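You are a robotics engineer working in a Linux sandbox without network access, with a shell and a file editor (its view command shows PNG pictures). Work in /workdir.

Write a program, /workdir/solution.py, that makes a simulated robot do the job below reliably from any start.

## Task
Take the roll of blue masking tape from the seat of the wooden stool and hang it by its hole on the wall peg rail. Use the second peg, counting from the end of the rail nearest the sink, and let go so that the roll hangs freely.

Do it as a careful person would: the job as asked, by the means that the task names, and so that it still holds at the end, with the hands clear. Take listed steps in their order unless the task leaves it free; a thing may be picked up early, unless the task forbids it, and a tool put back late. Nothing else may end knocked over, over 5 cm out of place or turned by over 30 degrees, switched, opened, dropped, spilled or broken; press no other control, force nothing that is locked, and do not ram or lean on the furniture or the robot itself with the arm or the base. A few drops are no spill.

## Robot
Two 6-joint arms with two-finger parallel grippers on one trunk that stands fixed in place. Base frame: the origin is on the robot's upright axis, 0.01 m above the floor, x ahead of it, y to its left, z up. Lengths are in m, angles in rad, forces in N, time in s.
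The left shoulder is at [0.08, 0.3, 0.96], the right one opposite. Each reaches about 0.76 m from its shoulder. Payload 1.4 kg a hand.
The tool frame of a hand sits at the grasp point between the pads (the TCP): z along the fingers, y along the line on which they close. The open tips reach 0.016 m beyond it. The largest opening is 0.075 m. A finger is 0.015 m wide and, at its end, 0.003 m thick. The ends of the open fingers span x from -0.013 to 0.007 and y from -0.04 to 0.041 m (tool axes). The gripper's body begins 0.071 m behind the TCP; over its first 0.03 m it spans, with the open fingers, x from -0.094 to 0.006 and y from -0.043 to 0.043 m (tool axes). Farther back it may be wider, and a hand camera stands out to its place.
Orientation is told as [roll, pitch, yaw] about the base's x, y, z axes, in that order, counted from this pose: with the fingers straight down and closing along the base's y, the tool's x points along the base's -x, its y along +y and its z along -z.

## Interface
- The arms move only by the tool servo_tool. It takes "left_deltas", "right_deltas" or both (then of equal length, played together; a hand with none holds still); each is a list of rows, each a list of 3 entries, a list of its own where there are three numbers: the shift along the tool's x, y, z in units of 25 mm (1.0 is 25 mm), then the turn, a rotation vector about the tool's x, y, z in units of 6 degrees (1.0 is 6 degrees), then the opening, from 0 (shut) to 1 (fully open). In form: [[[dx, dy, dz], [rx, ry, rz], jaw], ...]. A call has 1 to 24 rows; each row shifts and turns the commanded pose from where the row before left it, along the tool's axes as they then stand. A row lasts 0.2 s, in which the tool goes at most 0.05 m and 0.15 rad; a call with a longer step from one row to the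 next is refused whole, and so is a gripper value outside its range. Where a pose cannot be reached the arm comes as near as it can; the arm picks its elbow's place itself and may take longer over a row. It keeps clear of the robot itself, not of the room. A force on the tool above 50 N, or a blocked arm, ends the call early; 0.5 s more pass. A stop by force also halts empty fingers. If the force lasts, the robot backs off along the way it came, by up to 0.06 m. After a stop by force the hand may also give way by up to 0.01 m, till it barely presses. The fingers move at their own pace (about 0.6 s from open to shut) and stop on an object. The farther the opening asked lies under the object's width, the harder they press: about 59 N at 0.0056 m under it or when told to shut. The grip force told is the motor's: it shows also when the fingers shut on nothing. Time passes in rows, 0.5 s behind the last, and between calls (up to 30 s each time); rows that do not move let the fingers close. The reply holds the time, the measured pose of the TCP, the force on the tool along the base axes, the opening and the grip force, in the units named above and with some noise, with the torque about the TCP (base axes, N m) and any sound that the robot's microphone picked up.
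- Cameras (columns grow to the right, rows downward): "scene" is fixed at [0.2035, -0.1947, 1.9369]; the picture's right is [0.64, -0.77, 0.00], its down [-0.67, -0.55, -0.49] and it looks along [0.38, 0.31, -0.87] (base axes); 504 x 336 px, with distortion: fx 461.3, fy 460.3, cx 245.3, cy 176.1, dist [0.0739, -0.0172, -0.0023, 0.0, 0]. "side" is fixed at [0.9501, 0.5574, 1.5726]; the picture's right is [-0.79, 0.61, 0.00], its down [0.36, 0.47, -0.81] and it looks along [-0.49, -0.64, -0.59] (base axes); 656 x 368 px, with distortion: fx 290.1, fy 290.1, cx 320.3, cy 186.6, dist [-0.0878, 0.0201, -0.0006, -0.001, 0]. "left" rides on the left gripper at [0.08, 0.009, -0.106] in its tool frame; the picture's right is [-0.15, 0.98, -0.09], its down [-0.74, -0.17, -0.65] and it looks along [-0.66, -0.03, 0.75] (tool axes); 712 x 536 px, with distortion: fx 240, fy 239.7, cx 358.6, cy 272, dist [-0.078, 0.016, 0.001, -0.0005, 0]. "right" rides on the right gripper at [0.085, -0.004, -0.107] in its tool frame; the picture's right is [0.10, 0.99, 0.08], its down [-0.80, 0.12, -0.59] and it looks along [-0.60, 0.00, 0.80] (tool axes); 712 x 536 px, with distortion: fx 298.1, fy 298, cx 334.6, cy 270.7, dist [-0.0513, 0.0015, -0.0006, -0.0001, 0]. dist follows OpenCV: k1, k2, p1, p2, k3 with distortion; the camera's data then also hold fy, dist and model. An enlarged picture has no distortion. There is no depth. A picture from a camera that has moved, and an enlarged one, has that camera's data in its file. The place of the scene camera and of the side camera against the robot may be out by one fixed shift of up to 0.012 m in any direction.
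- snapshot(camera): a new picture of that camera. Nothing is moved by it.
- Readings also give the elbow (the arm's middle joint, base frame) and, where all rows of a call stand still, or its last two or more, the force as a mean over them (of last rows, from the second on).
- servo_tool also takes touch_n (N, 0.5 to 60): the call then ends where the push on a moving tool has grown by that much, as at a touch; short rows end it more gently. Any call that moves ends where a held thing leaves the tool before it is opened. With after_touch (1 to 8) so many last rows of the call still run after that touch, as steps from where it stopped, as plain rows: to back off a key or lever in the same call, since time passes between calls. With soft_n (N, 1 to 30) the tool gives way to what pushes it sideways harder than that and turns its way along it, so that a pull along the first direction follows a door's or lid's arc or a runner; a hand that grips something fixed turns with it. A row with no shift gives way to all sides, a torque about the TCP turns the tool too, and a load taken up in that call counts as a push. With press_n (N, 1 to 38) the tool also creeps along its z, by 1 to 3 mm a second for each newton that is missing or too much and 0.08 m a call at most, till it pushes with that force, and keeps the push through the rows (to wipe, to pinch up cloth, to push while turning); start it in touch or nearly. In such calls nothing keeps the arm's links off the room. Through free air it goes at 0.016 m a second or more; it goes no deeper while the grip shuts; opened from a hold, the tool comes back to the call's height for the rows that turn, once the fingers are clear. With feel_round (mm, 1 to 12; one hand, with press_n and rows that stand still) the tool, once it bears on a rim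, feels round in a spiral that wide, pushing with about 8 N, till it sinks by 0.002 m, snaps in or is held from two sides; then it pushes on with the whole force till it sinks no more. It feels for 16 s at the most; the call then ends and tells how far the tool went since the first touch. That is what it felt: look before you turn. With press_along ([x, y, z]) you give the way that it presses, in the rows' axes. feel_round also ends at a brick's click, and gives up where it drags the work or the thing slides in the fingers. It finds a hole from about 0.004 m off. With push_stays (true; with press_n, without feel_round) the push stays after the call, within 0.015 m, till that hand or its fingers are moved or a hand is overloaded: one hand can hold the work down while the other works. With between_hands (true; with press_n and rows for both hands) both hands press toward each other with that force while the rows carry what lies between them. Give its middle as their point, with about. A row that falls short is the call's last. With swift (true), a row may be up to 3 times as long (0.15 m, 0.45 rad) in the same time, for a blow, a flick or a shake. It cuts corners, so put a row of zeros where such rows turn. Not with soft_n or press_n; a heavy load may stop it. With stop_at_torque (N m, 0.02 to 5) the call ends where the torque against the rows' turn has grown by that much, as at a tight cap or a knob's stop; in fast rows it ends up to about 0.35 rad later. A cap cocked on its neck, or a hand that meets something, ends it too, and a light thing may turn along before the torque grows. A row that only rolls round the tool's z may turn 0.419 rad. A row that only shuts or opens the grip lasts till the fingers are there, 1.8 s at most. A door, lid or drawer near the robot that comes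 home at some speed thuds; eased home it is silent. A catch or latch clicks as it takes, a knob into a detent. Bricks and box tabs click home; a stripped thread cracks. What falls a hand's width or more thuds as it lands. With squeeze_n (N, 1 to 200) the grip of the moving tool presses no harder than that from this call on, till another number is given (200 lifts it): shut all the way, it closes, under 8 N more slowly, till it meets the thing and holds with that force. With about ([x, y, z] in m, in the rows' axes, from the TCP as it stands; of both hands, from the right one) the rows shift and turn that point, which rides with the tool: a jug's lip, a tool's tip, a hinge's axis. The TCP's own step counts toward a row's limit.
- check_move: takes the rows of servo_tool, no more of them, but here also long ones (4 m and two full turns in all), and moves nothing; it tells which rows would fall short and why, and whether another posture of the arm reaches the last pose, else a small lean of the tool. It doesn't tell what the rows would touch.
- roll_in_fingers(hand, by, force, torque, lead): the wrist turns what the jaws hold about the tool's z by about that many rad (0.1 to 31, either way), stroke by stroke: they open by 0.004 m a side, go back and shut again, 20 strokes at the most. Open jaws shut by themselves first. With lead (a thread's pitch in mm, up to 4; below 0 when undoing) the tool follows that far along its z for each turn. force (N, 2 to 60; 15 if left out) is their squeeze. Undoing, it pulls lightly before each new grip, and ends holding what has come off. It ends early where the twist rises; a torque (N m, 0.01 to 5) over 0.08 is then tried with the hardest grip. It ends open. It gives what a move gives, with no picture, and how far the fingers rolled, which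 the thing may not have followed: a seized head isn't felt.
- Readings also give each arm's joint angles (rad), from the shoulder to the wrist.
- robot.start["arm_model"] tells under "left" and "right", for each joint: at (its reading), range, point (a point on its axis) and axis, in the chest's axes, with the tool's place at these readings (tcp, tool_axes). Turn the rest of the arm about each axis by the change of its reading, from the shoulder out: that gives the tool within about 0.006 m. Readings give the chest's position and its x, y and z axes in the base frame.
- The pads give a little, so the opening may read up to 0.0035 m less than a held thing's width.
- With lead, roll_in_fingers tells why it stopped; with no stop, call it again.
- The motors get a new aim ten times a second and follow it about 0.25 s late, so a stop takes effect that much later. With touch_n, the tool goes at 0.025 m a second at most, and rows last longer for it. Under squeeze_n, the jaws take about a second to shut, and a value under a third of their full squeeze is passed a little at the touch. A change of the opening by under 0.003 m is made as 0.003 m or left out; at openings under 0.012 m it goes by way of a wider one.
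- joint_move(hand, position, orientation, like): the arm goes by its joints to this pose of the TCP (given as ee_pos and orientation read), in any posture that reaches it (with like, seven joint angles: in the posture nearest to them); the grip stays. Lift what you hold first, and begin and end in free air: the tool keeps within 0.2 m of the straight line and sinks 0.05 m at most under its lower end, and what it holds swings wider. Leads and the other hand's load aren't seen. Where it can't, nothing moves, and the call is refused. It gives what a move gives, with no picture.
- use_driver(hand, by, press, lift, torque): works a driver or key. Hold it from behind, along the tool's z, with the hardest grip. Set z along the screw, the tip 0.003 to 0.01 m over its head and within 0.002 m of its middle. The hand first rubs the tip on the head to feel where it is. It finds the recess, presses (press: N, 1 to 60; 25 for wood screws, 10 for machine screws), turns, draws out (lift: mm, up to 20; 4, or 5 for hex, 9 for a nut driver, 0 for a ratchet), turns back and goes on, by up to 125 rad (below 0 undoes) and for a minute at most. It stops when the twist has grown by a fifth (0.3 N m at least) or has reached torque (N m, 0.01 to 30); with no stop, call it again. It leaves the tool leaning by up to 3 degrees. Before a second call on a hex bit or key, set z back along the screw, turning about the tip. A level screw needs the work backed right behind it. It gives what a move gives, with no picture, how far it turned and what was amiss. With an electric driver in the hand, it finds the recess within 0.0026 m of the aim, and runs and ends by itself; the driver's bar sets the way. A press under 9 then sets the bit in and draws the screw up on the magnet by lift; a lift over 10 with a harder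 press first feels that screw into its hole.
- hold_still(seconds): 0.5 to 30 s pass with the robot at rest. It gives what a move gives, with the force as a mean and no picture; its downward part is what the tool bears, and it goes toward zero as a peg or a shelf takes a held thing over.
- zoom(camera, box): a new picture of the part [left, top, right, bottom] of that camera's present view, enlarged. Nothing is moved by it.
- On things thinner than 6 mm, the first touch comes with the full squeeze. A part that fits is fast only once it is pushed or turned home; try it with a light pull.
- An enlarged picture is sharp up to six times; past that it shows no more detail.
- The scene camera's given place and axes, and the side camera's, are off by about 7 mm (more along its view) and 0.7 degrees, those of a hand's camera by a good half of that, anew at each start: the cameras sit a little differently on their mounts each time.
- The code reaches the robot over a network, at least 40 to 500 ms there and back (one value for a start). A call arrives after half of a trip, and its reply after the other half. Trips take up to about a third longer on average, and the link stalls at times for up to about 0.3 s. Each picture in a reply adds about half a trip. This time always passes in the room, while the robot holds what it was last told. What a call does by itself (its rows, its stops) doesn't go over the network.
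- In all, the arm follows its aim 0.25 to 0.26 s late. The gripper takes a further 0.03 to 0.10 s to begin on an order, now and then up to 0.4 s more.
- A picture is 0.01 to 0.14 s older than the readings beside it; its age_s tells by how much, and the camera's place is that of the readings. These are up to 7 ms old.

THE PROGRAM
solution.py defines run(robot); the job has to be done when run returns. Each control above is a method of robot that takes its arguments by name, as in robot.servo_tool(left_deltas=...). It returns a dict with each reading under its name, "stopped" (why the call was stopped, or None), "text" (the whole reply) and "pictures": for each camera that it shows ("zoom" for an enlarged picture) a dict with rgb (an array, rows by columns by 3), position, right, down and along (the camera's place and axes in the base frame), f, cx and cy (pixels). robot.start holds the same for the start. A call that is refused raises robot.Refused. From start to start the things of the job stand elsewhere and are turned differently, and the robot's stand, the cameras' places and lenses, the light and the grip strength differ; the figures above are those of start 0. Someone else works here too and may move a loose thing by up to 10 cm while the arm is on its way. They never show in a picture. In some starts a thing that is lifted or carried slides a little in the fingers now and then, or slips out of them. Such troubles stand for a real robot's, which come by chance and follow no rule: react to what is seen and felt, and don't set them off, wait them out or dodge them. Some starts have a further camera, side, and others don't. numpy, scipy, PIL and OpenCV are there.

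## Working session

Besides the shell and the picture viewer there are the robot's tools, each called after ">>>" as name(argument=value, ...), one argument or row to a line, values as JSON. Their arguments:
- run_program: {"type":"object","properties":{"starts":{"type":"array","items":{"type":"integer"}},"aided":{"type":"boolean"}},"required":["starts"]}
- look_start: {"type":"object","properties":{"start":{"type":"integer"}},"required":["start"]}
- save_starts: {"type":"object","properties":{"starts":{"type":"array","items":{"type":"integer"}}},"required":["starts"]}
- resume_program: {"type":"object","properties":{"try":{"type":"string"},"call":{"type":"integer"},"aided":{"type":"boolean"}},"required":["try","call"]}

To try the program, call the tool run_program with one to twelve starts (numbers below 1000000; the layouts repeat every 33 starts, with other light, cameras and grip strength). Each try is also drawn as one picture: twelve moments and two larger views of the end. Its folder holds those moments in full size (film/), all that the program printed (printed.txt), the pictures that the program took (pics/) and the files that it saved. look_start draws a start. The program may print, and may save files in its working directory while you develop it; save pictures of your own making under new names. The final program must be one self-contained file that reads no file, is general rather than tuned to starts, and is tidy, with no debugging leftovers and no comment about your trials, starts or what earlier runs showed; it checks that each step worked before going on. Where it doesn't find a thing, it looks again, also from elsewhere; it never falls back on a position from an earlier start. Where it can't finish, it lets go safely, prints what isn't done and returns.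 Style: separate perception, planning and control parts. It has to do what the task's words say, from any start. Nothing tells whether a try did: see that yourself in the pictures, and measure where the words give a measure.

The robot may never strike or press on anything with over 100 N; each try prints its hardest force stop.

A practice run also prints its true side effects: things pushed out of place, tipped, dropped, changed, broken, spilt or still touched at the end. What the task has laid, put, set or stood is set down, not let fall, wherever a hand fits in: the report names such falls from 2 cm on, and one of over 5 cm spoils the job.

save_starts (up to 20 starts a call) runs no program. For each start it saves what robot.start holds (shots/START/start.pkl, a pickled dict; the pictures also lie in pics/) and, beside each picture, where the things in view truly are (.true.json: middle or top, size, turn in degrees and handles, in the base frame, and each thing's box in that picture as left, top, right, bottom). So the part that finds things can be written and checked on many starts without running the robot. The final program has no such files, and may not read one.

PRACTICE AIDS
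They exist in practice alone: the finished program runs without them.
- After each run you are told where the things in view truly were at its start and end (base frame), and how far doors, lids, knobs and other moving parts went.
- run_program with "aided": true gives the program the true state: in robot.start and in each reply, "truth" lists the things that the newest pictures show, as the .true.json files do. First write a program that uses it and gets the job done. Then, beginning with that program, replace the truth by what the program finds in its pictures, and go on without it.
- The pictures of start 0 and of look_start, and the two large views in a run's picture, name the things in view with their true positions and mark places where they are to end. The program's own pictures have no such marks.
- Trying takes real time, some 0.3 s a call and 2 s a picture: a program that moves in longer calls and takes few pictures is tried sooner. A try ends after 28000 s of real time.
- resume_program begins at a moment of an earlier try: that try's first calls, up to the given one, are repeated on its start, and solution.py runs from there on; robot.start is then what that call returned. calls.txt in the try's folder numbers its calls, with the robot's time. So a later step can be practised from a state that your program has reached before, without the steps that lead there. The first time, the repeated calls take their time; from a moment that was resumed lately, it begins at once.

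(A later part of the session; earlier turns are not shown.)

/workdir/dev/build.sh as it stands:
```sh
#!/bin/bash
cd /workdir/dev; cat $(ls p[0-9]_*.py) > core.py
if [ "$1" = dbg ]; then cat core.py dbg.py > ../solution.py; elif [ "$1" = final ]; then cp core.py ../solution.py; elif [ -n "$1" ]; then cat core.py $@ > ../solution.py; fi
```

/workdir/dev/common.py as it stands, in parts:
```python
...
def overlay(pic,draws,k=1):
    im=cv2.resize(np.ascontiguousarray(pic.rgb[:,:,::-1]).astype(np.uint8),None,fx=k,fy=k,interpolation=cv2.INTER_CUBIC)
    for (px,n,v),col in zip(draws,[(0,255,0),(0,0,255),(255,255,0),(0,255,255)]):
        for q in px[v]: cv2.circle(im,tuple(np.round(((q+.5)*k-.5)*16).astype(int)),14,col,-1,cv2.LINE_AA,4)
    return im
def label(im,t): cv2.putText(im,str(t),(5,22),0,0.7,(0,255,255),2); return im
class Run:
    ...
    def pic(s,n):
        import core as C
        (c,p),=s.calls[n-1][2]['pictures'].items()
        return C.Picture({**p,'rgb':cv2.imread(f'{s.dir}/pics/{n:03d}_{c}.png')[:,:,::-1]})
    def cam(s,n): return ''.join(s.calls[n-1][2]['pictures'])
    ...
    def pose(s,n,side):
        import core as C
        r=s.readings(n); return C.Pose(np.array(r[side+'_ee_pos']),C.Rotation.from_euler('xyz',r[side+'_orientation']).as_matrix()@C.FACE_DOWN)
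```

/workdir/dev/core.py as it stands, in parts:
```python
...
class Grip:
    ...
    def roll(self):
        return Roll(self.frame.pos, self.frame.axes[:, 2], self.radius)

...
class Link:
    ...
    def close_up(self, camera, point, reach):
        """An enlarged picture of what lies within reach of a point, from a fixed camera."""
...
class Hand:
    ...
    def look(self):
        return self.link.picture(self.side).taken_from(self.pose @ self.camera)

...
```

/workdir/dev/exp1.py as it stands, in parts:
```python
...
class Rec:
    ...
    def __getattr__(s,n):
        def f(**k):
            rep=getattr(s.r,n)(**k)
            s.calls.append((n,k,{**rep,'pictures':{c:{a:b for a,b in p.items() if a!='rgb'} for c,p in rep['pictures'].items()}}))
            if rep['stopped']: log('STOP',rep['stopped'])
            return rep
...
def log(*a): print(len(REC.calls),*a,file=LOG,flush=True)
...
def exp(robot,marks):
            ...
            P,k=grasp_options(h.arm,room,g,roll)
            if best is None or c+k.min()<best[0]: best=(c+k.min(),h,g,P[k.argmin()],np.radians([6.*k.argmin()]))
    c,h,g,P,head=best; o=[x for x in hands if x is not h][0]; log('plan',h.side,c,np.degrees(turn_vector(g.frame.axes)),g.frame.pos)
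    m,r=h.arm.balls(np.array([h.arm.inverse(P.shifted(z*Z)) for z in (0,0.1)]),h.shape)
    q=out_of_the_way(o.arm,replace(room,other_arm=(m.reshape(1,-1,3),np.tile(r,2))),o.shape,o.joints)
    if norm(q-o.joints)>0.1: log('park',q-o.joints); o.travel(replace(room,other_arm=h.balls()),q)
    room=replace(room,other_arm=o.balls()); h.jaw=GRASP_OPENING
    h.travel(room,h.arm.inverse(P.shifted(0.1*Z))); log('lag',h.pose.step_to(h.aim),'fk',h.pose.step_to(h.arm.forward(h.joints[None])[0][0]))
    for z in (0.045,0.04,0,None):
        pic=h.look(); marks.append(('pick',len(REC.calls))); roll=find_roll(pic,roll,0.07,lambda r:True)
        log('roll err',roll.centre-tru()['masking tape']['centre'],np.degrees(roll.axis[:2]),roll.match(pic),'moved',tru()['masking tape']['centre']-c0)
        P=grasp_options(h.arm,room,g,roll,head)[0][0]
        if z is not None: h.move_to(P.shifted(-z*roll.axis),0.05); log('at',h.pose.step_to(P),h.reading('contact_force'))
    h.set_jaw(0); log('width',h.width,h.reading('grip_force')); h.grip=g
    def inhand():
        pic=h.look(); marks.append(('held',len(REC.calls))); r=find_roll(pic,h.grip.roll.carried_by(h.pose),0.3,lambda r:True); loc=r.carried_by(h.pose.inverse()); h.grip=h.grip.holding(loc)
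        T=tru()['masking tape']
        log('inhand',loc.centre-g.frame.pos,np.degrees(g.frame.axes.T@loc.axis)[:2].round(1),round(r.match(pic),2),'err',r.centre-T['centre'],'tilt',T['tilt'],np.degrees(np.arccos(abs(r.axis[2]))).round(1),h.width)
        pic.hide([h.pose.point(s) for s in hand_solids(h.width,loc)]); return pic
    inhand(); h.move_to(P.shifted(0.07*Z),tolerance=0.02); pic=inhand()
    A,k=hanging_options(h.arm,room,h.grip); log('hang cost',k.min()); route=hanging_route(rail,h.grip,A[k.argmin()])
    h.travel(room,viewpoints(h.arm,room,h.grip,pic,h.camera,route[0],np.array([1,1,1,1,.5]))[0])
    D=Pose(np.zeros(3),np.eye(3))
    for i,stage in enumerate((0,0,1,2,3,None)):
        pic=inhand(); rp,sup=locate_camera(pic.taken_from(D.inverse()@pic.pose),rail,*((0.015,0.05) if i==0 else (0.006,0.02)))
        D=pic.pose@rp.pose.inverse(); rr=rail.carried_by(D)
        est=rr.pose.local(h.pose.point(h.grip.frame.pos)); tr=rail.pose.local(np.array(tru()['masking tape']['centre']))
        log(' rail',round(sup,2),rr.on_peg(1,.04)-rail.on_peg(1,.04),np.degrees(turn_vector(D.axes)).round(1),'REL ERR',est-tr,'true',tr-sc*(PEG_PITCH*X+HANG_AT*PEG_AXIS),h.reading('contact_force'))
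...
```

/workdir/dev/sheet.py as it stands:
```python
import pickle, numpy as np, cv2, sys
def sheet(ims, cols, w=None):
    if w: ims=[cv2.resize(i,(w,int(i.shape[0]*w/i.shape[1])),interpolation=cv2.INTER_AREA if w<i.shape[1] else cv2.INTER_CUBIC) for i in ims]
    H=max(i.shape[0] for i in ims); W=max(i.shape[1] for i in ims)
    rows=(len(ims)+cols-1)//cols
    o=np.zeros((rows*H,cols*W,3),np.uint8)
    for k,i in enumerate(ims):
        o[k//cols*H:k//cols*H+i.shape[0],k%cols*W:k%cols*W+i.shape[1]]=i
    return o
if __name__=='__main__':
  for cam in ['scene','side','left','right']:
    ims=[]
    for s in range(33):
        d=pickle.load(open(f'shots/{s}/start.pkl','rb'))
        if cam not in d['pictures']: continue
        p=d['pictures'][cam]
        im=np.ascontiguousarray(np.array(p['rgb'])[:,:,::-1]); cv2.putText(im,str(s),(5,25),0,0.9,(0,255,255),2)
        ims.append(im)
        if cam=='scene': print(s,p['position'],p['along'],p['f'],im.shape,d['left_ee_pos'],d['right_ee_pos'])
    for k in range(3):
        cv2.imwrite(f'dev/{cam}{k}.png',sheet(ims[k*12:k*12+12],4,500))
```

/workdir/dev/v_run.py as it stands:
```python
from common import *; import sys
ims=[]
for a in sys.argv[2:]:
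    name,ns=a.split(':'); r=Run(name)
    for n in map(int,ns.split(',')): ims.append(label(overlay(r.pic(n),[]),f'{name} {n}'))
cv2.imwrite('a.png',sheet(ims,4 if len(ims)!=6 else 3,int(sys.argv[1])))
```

View /workdir/dev/a.png

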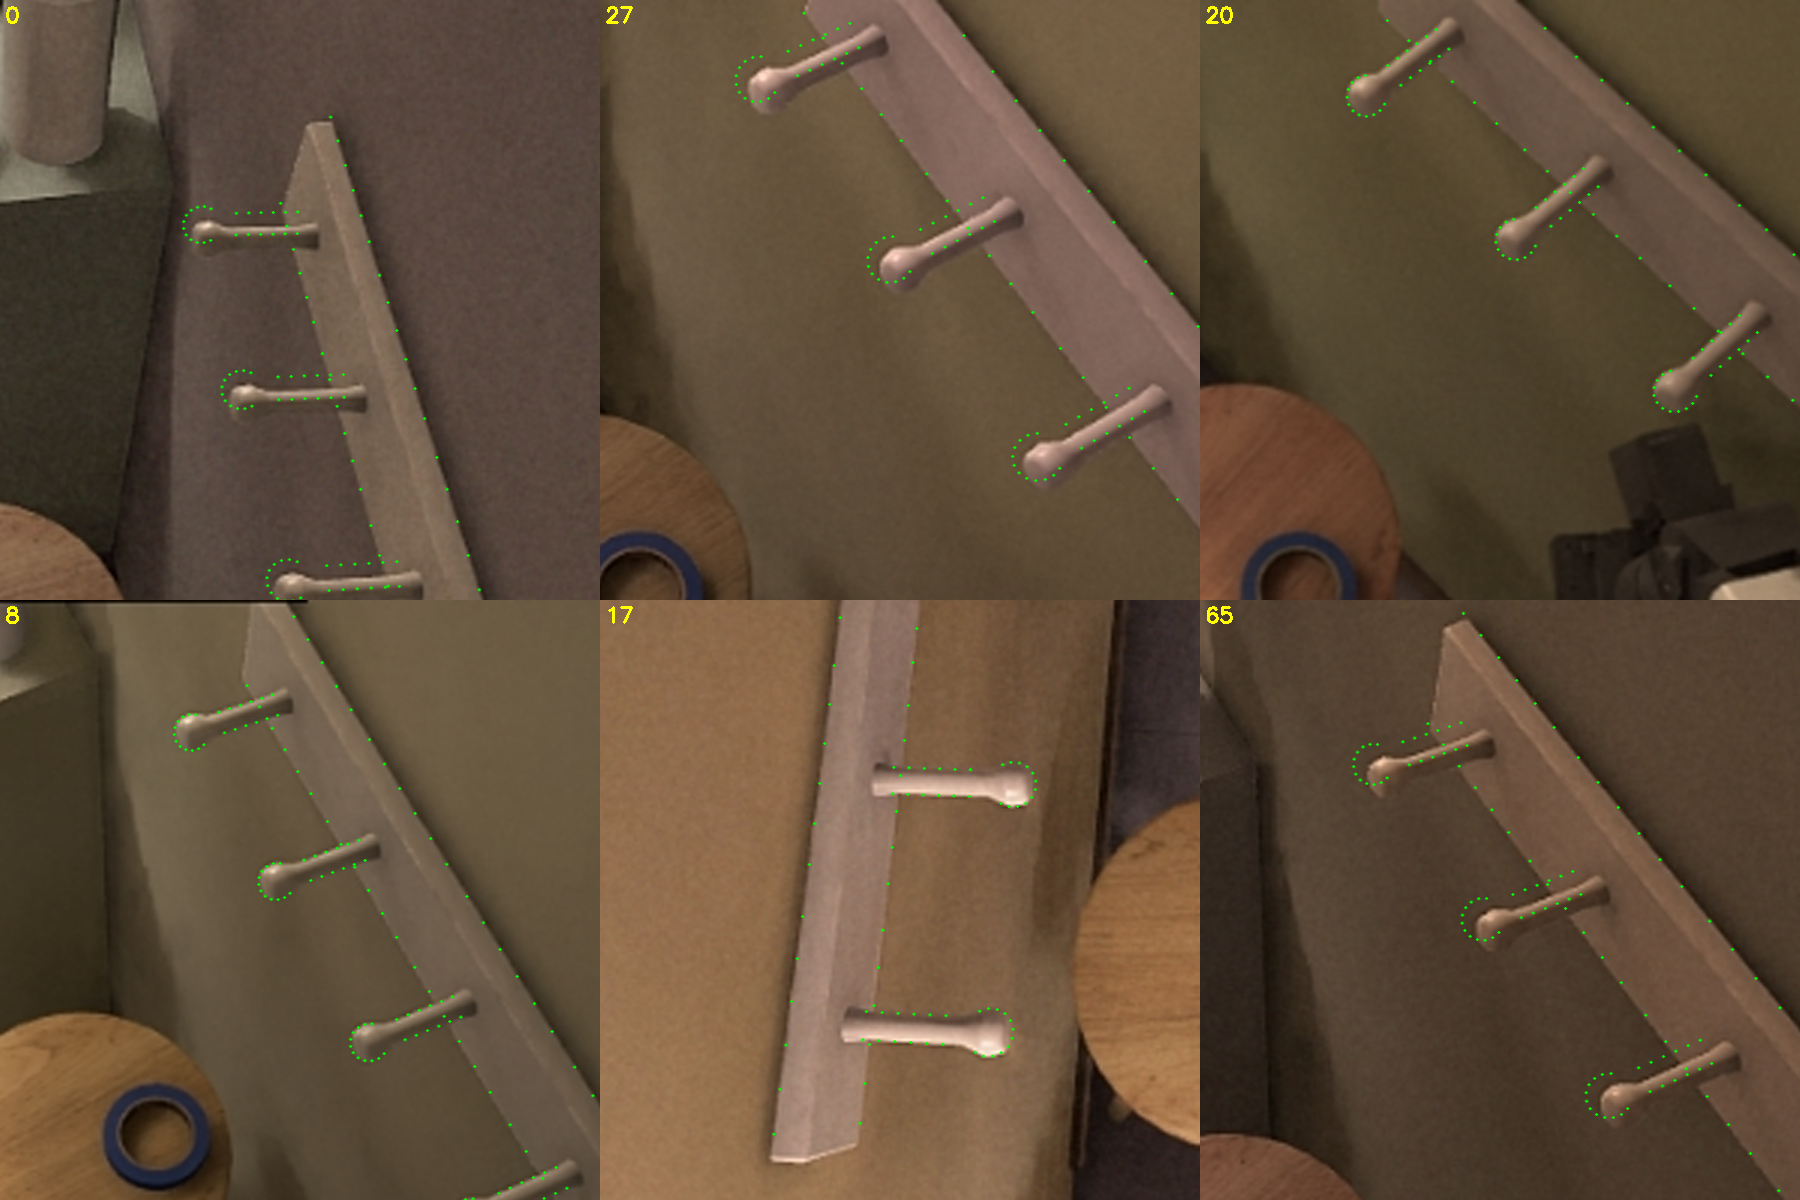

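```bash
cd /workdir/dev; ls ../runs/006_start0/pics/*.png | xargs -n1 basename | tr '\n' ' '; python3 - <<'E'
s=open('exp1.py').read()
s=s.replace("{a:b for a,b in p.items() if a!='rgb'}","{**p,'rgb':cv2.imencode('.png',np.asarray(p['rgb']))[1]}")
s=s.replace("""    for z in (0.045,0.04,0,None):
        pic=h.look();""","""    for z in (0.045,0.04,0,None):
        if z is None: link.close_up('scene',roll.centre,0.07); link.close_up('side',roll.centre,0.07)
        pic=h.look();""")
s=s.replace("tolerance=0.02); pic=inhand()","tolerance=0.02); pic=inhand(); link.close_up('scene',h.pose.pos,0.09); link.close_up('side',h.pose.pos,0.09)")
open('exp1.py','w').write(s)
s=open('common.py').read()
s=s.replace("cv2.imread(f'{s.dir}/pics/{n:03d}_{c}.png')[:,:,::-1]","cv2.imdecode(p['rgb'],1)")
open('common.py','w').write(s)
E
./build.sh exp1.py
```

```text
000_left.png 000_right.png 000_scene.png 000_side.png 004_left.png 009_left.png 013_left.png 016_left.png 019_left.png 021_left.png 024_left.png 028_left.png 029_zoom.png 033_left.png 037_left.png 039_left.png 040_zoom.png 044_left.png 047_left.png 049_left.png 050_zoom.png 
```

>>> run_program(
  starts=[0,1,21],
  aided=true,
)

```text
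start 0: the program ran to its end; ended at 53 s after 46 calls; force stops 0; side effects: none; picture: runs/007_start0/film.png
truly, at the start (base frame, m): masking tape middle [0.564, 0.21, 0.709], turned 33.0 degrees; second peg rail hook top [0.638, -0.069, 1.246], turned -134.0 degrees; bar stool middle [0.549, 0.125, 0.342], turned 139.0 degrees
truly, at the end (base frame, m): masking tape middle [0.652, -0.082, 1.205], turned 44.0 degrees; second peg rail hook top [0.638, -0.069, 1.246], turned -134.0 degrees

start 1: the program crashed; ended at 21 s after 18 calls; force stops 0; side effects: none; picture: runs/007_start1/film.png
truly, at the start (base frame, m): masking tape middle [0.546, 0.068, 0.796], turned -17.0 degrees; second peg rail hook top [0.661, -0.192, 1.388], turned -134.0 degrees
truly, at the end (base frame, m): masking tape middle [0.538, 0.049, 0.796], turned -30.0 degrees; second peg rail hook top [0.661, -0.192, 1.388], turned -134.0 degrees; bar stool middle [0.559, -0.002, 0.392], turned 136.0 degrees
Traceback (most recent call last):
  File "solution.py", line 950, in run
    try: exp(REC,marks)
         ~~~^^^^^^^^^^^
  File "solution.py", line 984, in exp
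    inhand(); h.move_to(P.shifted(0.07*Z),tolerance=0.02); pic=inhand(); link.close_up('scene',h.pose.pos,0.09); link.close_up('side',h.pose.pos,0.09)
              ~~~~~~~~~^^^^^^^^^^^^^^^^^^^^^^^^^^^^^^^^^^
  File "solution.py", line 917, in move_to
    if not self.glide(goal.nudged(lead), speed, **options):
           ~~~~~~~~~~^^^^^^^^^^^^^^^^^^^^^^^^^^^^^^^^^^^^^
  File "solution.py", line 911, in glide
    return self._play([self.aim.nudged(step * (k + 1) / rows) for k in range(rows)], **options)
           ~~~~~~~~~~^^^^^^^^^^^^^^^^^^^^^^^^^^^^^^^^^^^^^^^^^^^^^^^^^^^^^^^^^^^^^^^^^^^^^^^^^^
  File "solution.py", line 898, in _play
    raise Trouble("the roll slipped out of the fingers")
<run_path>.Trouble: the roll slipped out of the fingers

start 21: the program ran to its end; ended at 38 s after 25 calls; force stops 0; side effects: masking tape is still touched; picture: runs/007_start21/film.png
truly, at the start (base frame, m): masking tape middle [0.588, 0.194, 0.78], turned -76.0 degrees; second peg rail hook top [0.633, -0.065, 1.363], turned -131.0 degrees; bar stool middle [0.523, 0.133, 0.383], turned 139.0 degrees
truly, at the end (base frame, m): masking tape middle [0.55, 0.142, 1.282], turned -103.0 degrees; second peg rail hook top [0.633, -0.065, 1.363], turned -131.0 degrees
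```

```bash
cd /workdir/dev; python3 -c "
from common import *
ims=[]
for s in (0,1,21):
    r=Run(f'007_start{s}'); m=[n for k,n in r.d['marks']]; print(m)
    for i in ([4,6,7,11] if s!=1 else [0,2,3,4]):
        if i<len(m): ims.append(label(overlay(r.pic(m[i]),[]),f'{s} {m[i]}'))
cv2.imwrite('a.png',sheet(ims,4,480))
"
```

```text
[3, 6, 9, 14, 16, 19, 23, 26, 32, 35, 37, 41]
[2, 6, 9, 15, 17]
[3, 8, 10, 17, 19, 21, 25]
```

View /workdir/dev/a.png

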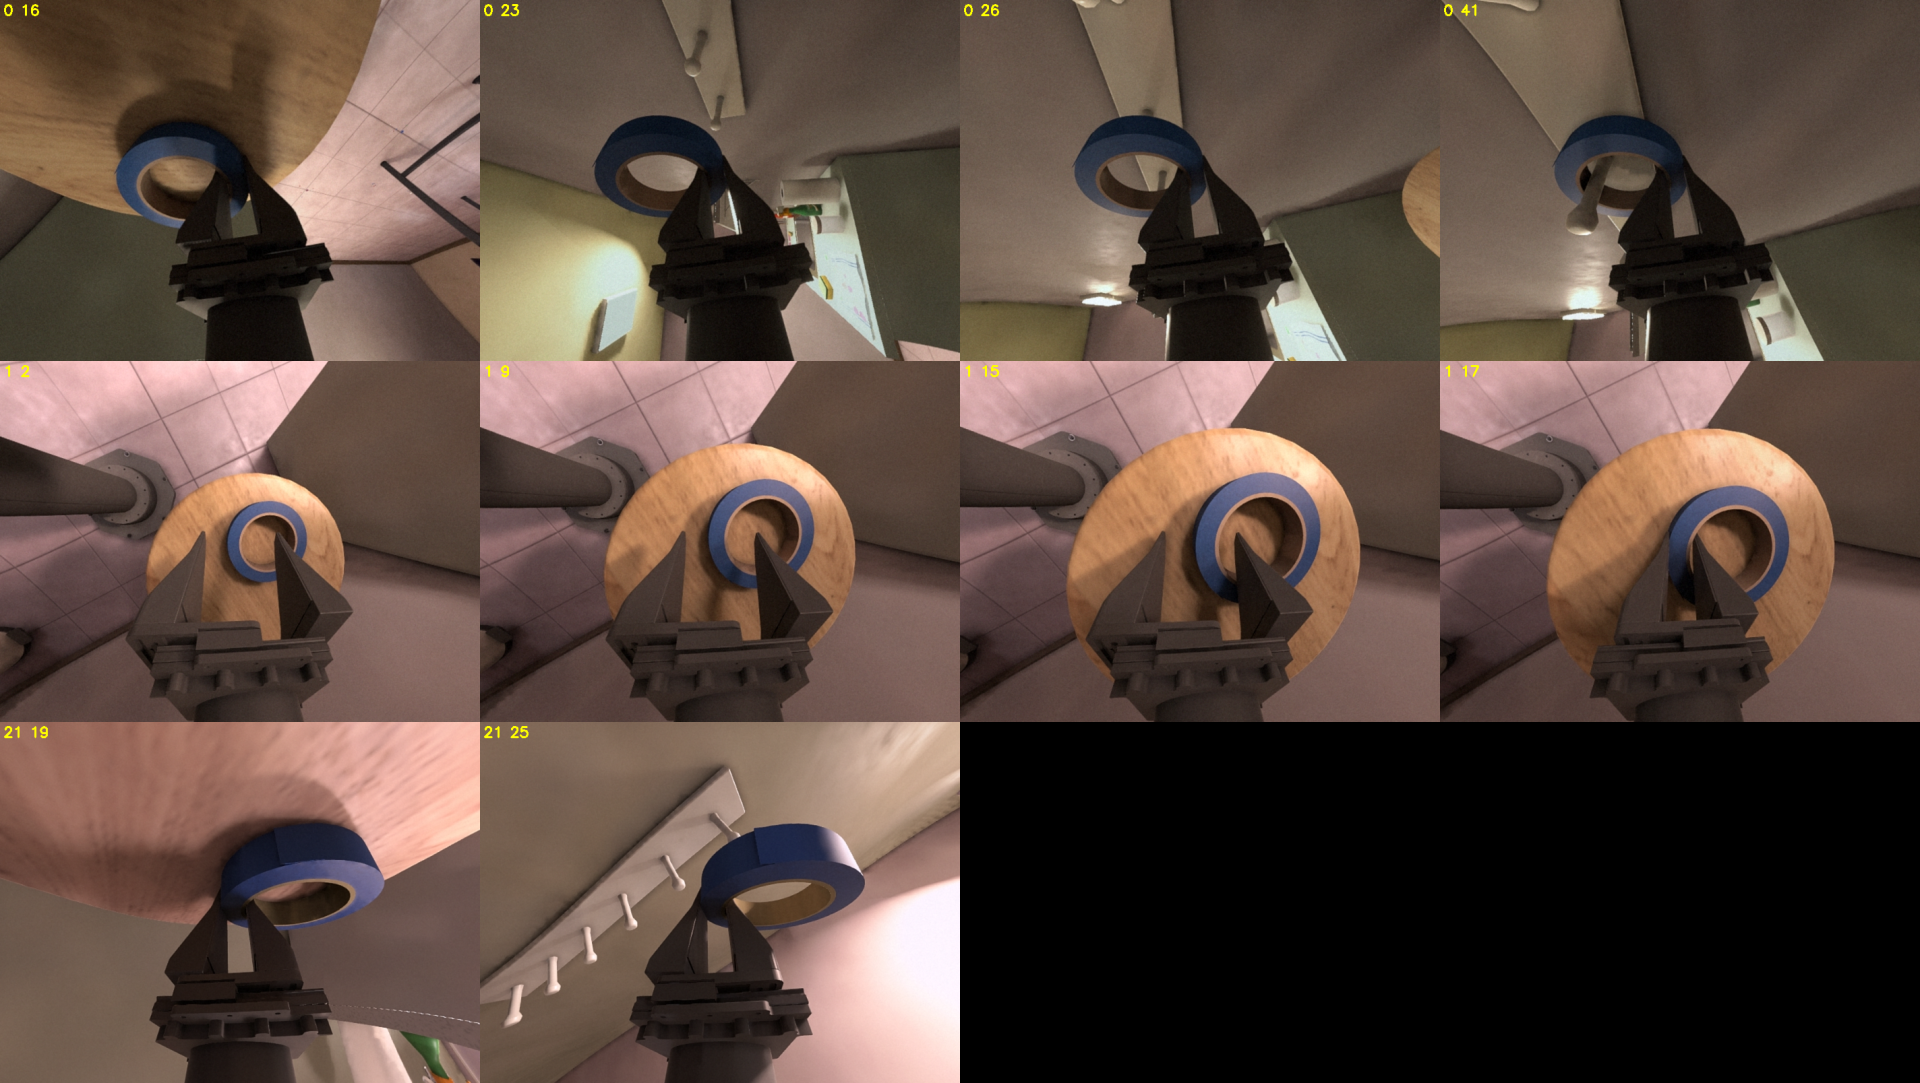

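```bash
cd /workdir/dev; cat ../runs/007_start1/log.txt; tail -6 ../runs/007_start21/log.txt; grep -E "inhand|width" ../runs/007_start0/log.txt | head -4; python3 -c "
from common import *
r=Run('007_start1'); print(r.calls[-1][2]['text'][:700])
ims=[]
for s,ns in ((1,(13,14)),(0,(12,13,20,21)),(21,(22,23))):
    r=Run(f'007_start{s}')
    for n in ns: ims.append(label(overlay(r.pic(n),[]),f'{s} {n}'))
cv2.imwrite('a.png',sheet(ims,4,480))
"
```

```text
0 seat [ 0.566  -0.002   0.7828] None
0 plan right 2.1834224284787727 [  0. -24.   0.] [-0.0043  0.0496  0.009 ]
1 lag [ 0.0023 -0.0015  0.0016 -0.0038  0.0029 -0.0107] fk [ 0.0003 -0.0003 -0.0001  0.0012  0.0015  0.0005]
2 roll err [-0.0026 -0.0202  0.0042] [ 1.4546 -2.3503] 0.8703703703703703 moved [0. 0. 0.]
5 at [ 0.0005 -0.0005 -0.0447  0.0083  0.0013  0.0012] [-0.9  0.3 -1.5]
6 roll err [ 0.0056 -0.0146 -0.0053] [-0.5267 -2.2098] 0.8611111111111112 moved [0. 0. 0.]
8 at [-0.0004 -0.0014 -0.0416 -0.0054 -0.0036  0.0005] [-8.5 -3.5 -0.6]
9 roll err [ 0.0035 -0.0163 -0.0006] [-0.2686 -2.4531] 0.7840909090909091 moved [0. 0. 0.]
12 at [-0.0013 -0.0014 -0.     -0.0093  0.0052  0.0008] [-3.  -0.4  1.6]
15 roll err [ 0.0077 -0.0143 -0.0047] [-1.4591 -2.2915] 0.7777777777777778 moved [ 0.    -0.001  0.   ]
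16 width 0.0211 51.7
17 inhand [-0.0136 -0.0035  0.004 ] [-1.1 -1.9] 0.71 err [ 0.0071 -0.0134 -0.0045] tilt 0 3.5 0.0211
18 STOP stopped in row 4 (right hand): the held thing left the tool; the commanded pose is now the measured one
19 inhand [ 0.0006 -0.0023 -0.0067] [0.8 1.7] 0.82 err [0.0018 0.0008 0.0002] tilt 1 2.4 0.0173
21 inhand [ 0.0004 -0.0017 -0.0067] [0.6 1.4] 0.81 err [0.0008 0.0023 0.0021] tilt 4 4.4 0.0173
23 hang cost 3.9789831514401435
25 inhand [ 0.0002 -0.0017 -0.0064] [0.7 1.4] 0.81 err [ 0.0077  0.003  -0.003 ] tilt 93 87.4 0.017
25  rail 2.85 [ 0.0141 -0.0056 -0.0145] [2.4 1.3 0.9] REL ERR [-0.0042 -0.0055  0.001 ] true [-0.1018 -0.1979 -0.0811] [ 4.9 -2.7  0.9]
25 hang cost inf
15 width 0.0181 58.5
16 inhand [-0.0062  0.0013 -0.0012] [ 0.8 -1.1] 0.77 err [-0.0041 -0.0034 -0.0027] tilt 0 1.4 0.0181
19 inhand [-0.0064  0.0003 -0.0011] [ 0.8 -0.3] 0.73 err [-0.0023 -0.0045 -0.0018] tilt 1 0.7 0.0181
23 inhand [-0.0022  0.0001  0.0056] [ 8.4 -1.9] 0.77 err [ 0.0054 -0.0041  0.0004] tilt 103 77.5 0.0155
time_s: 21.4
left_ee_pos: [0.397, 0.2967, 0.8847]
left_orientation: [-0.007, 0.0, -0.012]
left_contact_force: [0.6, 0.5, 0.0]
left_ft_torque: [0.0, -0.03, -0.03]
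left_gripper_width: 0.075
left_grip_force: 0.0
left_joint angles: [0.007, 0.466, 0.0, 1.628, 1.045, 1.564, -0.005]
left_elbow: [0.1992, 0.2992, 1.1959]
right_ee_pos: [0.4981, 0.0364, 0.8661]
right_orientation: [-0.063, 0.345, -1.395]
right_contact_force: [-1.4, -0.3, 0.5]
right_ft_torque: [0.02, -0.01, -0.03]
right_gripper_width: 0.0
right_grip_force: 37.6
right_joint angles: [0.48, 1.299, 0.0, 0.311, 1.487, 1.222, 1.871]
right_elbow: [0.3029, -0.173, 1.0311]
right joints allow a turn about the tool's z of: [0.175, 0.0]
chest positi
```

View /workdir/dev/a.png

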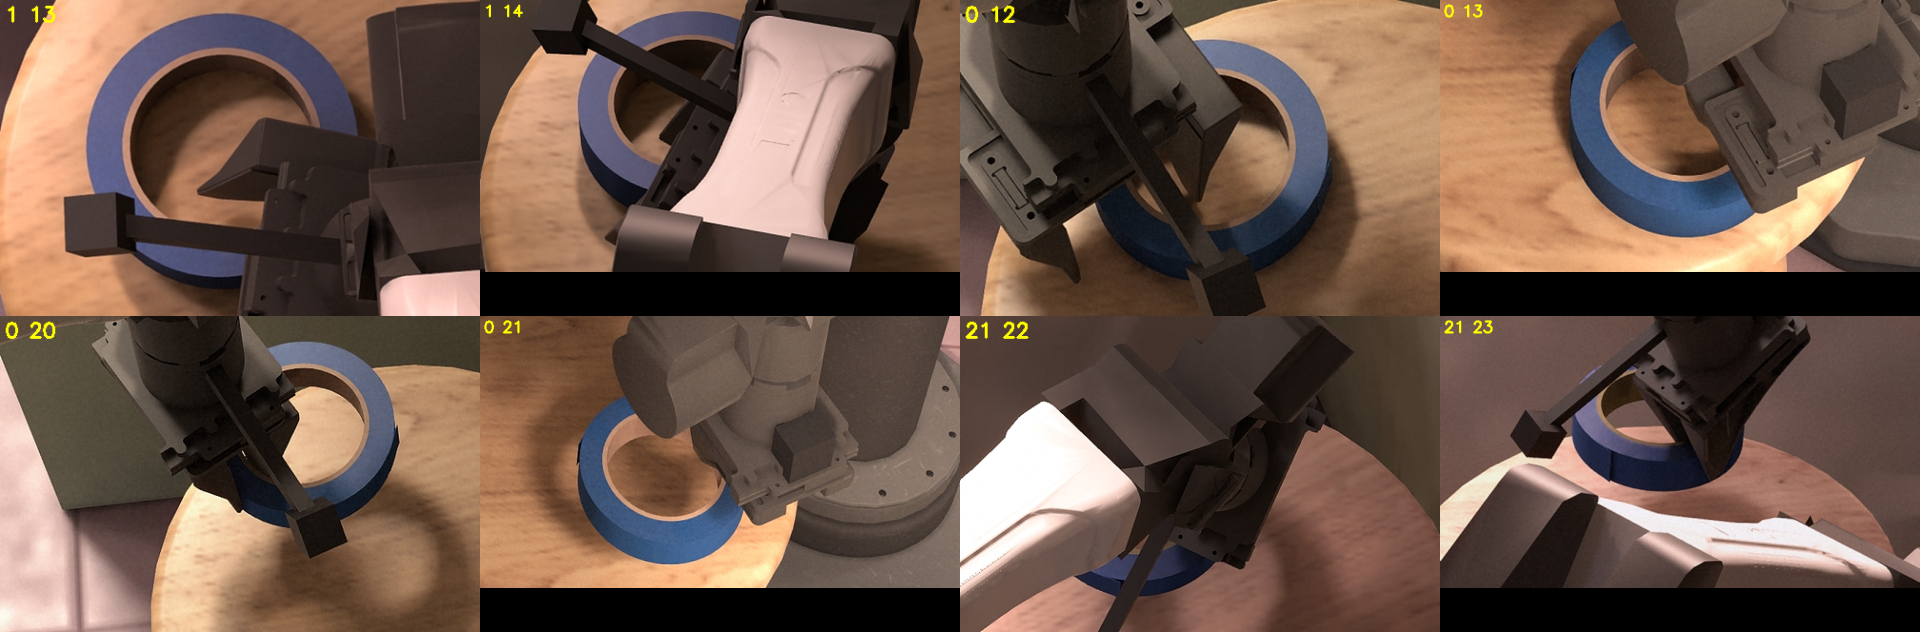

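```bash
cd /workdir/dev && ls -la && cat p0_geo.py
```

```text
total 30820
drwxr-xr-x 2 agent agent    4096 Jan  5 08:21 .
drwxr-xr-x 7 agent agent    4096 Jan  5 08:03 ..
-rw-r--r-- 1 agent agent 1535046 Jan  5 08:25 a.png
-rw-r--r-- 1 agent agent    1790 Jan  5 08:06 ba.py
-rwxr-xr-x 1 agent agent     236 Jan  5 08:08 build.sh
-rw-r--r-- 1 agent agent    2079 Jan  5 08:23 common.py
-rw-r--r-- 1 agent agent   43173 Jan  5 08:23 core.py
-rw-r--r-- 1 agent agent    5315 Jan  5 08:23 exp1.py
-rw-r--r-- 1 agent agent    2325 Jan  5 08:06 f0.txt
-rw-r--r-- 1 agent agent    2780 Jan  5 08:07 f12.txt
-rw-r--r-- 1 agent agent    1393 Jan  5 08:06 feas.py
-rw-r--r-- 1 agent agent     935 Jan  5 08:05 geo.py
-rw-r--r-- 1 agent agent    1940 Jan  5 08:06 kin.py
-rw-r--r-- 1 agent agent 3044927 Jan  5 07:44 left0.png
-rw-r--r-- 1 agent agent 3008920 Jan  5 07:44 left1.png
-rw-r--r-- 1 agent agent 2235237 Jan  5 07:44 left2.png
-rw-r--r-- 1 agent agent    3310 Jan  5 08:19 p0_geo.py
-rw-r--r-- 1 agent agent   20071 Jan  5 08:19 p1_perc.py
-rw-r--r-- 1 agent agent   14973 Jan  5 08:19 p3_plan.py
-rw-r--r-- 1 agent agent    4819 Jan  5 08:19 p4_ctl.py
-rw-r--r-- 1 agent agent 2882284 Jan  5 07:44 right0.png
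-rw-r--r-- 1 agent agent 2735254 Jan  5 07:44 right1.png
-rw-r--r-- 1 agent agent 2169427 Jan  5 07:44 right2.png
-rw-r--r-- 1 agent agent 2682358 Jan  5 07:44 scene0.png
-rw-r--r-- 1 agent agent 2758070 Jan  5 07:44 scene1.png
-rw-r--r-- 1 agent agent 2104079 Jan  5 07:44 scene2.png
-rw-r--r-- 1 agent agent    1048 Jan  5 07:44 sheet.py
-rw-r--r-- 1 agent agent 2365475 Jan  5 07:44 side0.png
-rw-r--r-- 1 agent agent 2243322 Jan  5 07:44 side1.png
-rw-r--r-- 1 agent agent 1604644 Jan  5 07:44 side2.png
-rw-r--r-- 1 agent agent    1571 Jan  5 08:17 t_plan.py
-rw-r--r-- 1 agent agent     817 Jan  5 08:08 t_rail.py
-rw-r--r-- 1 agent agent     863 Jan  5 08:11 t_roll.py
-rw-r--r-- 1 agent agent     542 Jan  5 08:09 v_rail.py
-rw-r--r-- 1 agent agent     265 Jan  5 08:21 v_run.py
"""Hang the roll of blue masking tape from the stool on the second peg of the wall rail.

The fixed cameras give the rail and the roll roughly. One hand pinches the roll's wall, with one
finger in the hole, and its own camera guides it both onto the roll and over the peg.
"""
from dataclasses import dataclass, replace
import copy
import itertools

import cv2
import numpy as np
from scipy import ndimage
from scipy.spatial.distance import cdist
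from scipy.spatial.transform import Rotation

X, Y, Z = np.eye(3)

# Shapes at scale 1; the scale of the workplace is measured in the pictures.
# Rail axes: x along the rail away from the sink, which is built in to the left of someone who
# faces the rail; y into the wall; z up. The origin is where the first peg leaves the board.
PEG_COUNT = 6
TARGET_PEG = 1
PEG_PITCH = 0.1264
PEG_HEIGHT = 1.313
PEG_AXIS = np.array([0.0, -np.cos(0.13), np.sin(0.13)])
SHAFT_RADIUS = 0.007
KNOB_AT = 0.0735
KNOB_RADIUS = 0.0117
BOARD_DEPTH = 0.017
BOARD_HALF_HEIGHT = 0.0425
BOARD_OVERHANG = 0.061
SEAT_RADIUS = 0.163
SEAT_HEIGHT = 0.743
ROLL_RADIUS = 0.0561
SCALE_RANGE = (0.86, 1.14)

# The roll's other measures, as shares of its outer radius.
CORE_SHARE = 0.72
HOLE_SHARE = 0.68
HALF_WIDTH_SHARE = 0.223


class Trouble(Exception):
    """A step did not work."""


# ----------------------------------------------------------------------------------------------
# Geometry
# ----------------------------------------------------------------------------------------------

def norm(v):
    return np.linalg.norm(v, axis=-1)


def unit(v):
    return v / np.maximum(norm(v), 1e-12)[..., None]


def circle(count):
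    angles = np.arange(count) * 2 * np.pi / count
    return np.c_[np.cos(angles), np.sin(angles), np.zeros(count)]


def turn(vector):
    """Rotation matrices of rotation vectors."""
    vector = np.array(vector, float)
    return Rotation.from_rotvec(vector.reshape(-1, 3)).as_matrix().reshape(vector.shape + (3,))


def turn_vector(matrix):
    return Rotation.from_matrix(matrix).as_rotvec()


def turn_between(a, b):
    """The least turn that takes direction a to direction b."""
    normal = np.cross(a, b)
    axis = unit(normal) if norm(normal) > 1e-9 else unit(np.cross(a, [1, 2, 3]))
    return turn(np.arctan2(norm(normal), a @ b) * axis)


@dataclass(frozen=True)
class Pose:
    """A frame, or a stack of frames: origin and axes (as columns) in the parent frame."""
    pos: np.ndarray
    axes: np.ndarray

    def __matmul__(self, other):
        return Pose(self.point(other.pos), self.axes @ other.axes)

    def __getitem__(self, index):
        return Pose(self.pos[index], self.axes[index])

    def point(self, local):
        return self.pos + (self.axes @ np.asarray(local)[..., None])[..., 0]

    def local(self, point):
        return (point - self.pos) @ self.axes

    def inverse(self):
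        return Pose(-self.pos @ self.axes, self.axes.T)

    def shifted(self, shift):
        return Pose(self.pos + shift, self.axes)

    def nudged(self, step):
        """Shifted by step[:3] and turned about its own origin by step[3:], in parent axes."""
        return Pose(self.pos + step[:3], turn(step[3:]) @ self.axes)

    def step_to(self, other):
        return np.r_[other.pos - self.pos, turn_vector(other.axes @ self.axes.T)]
```

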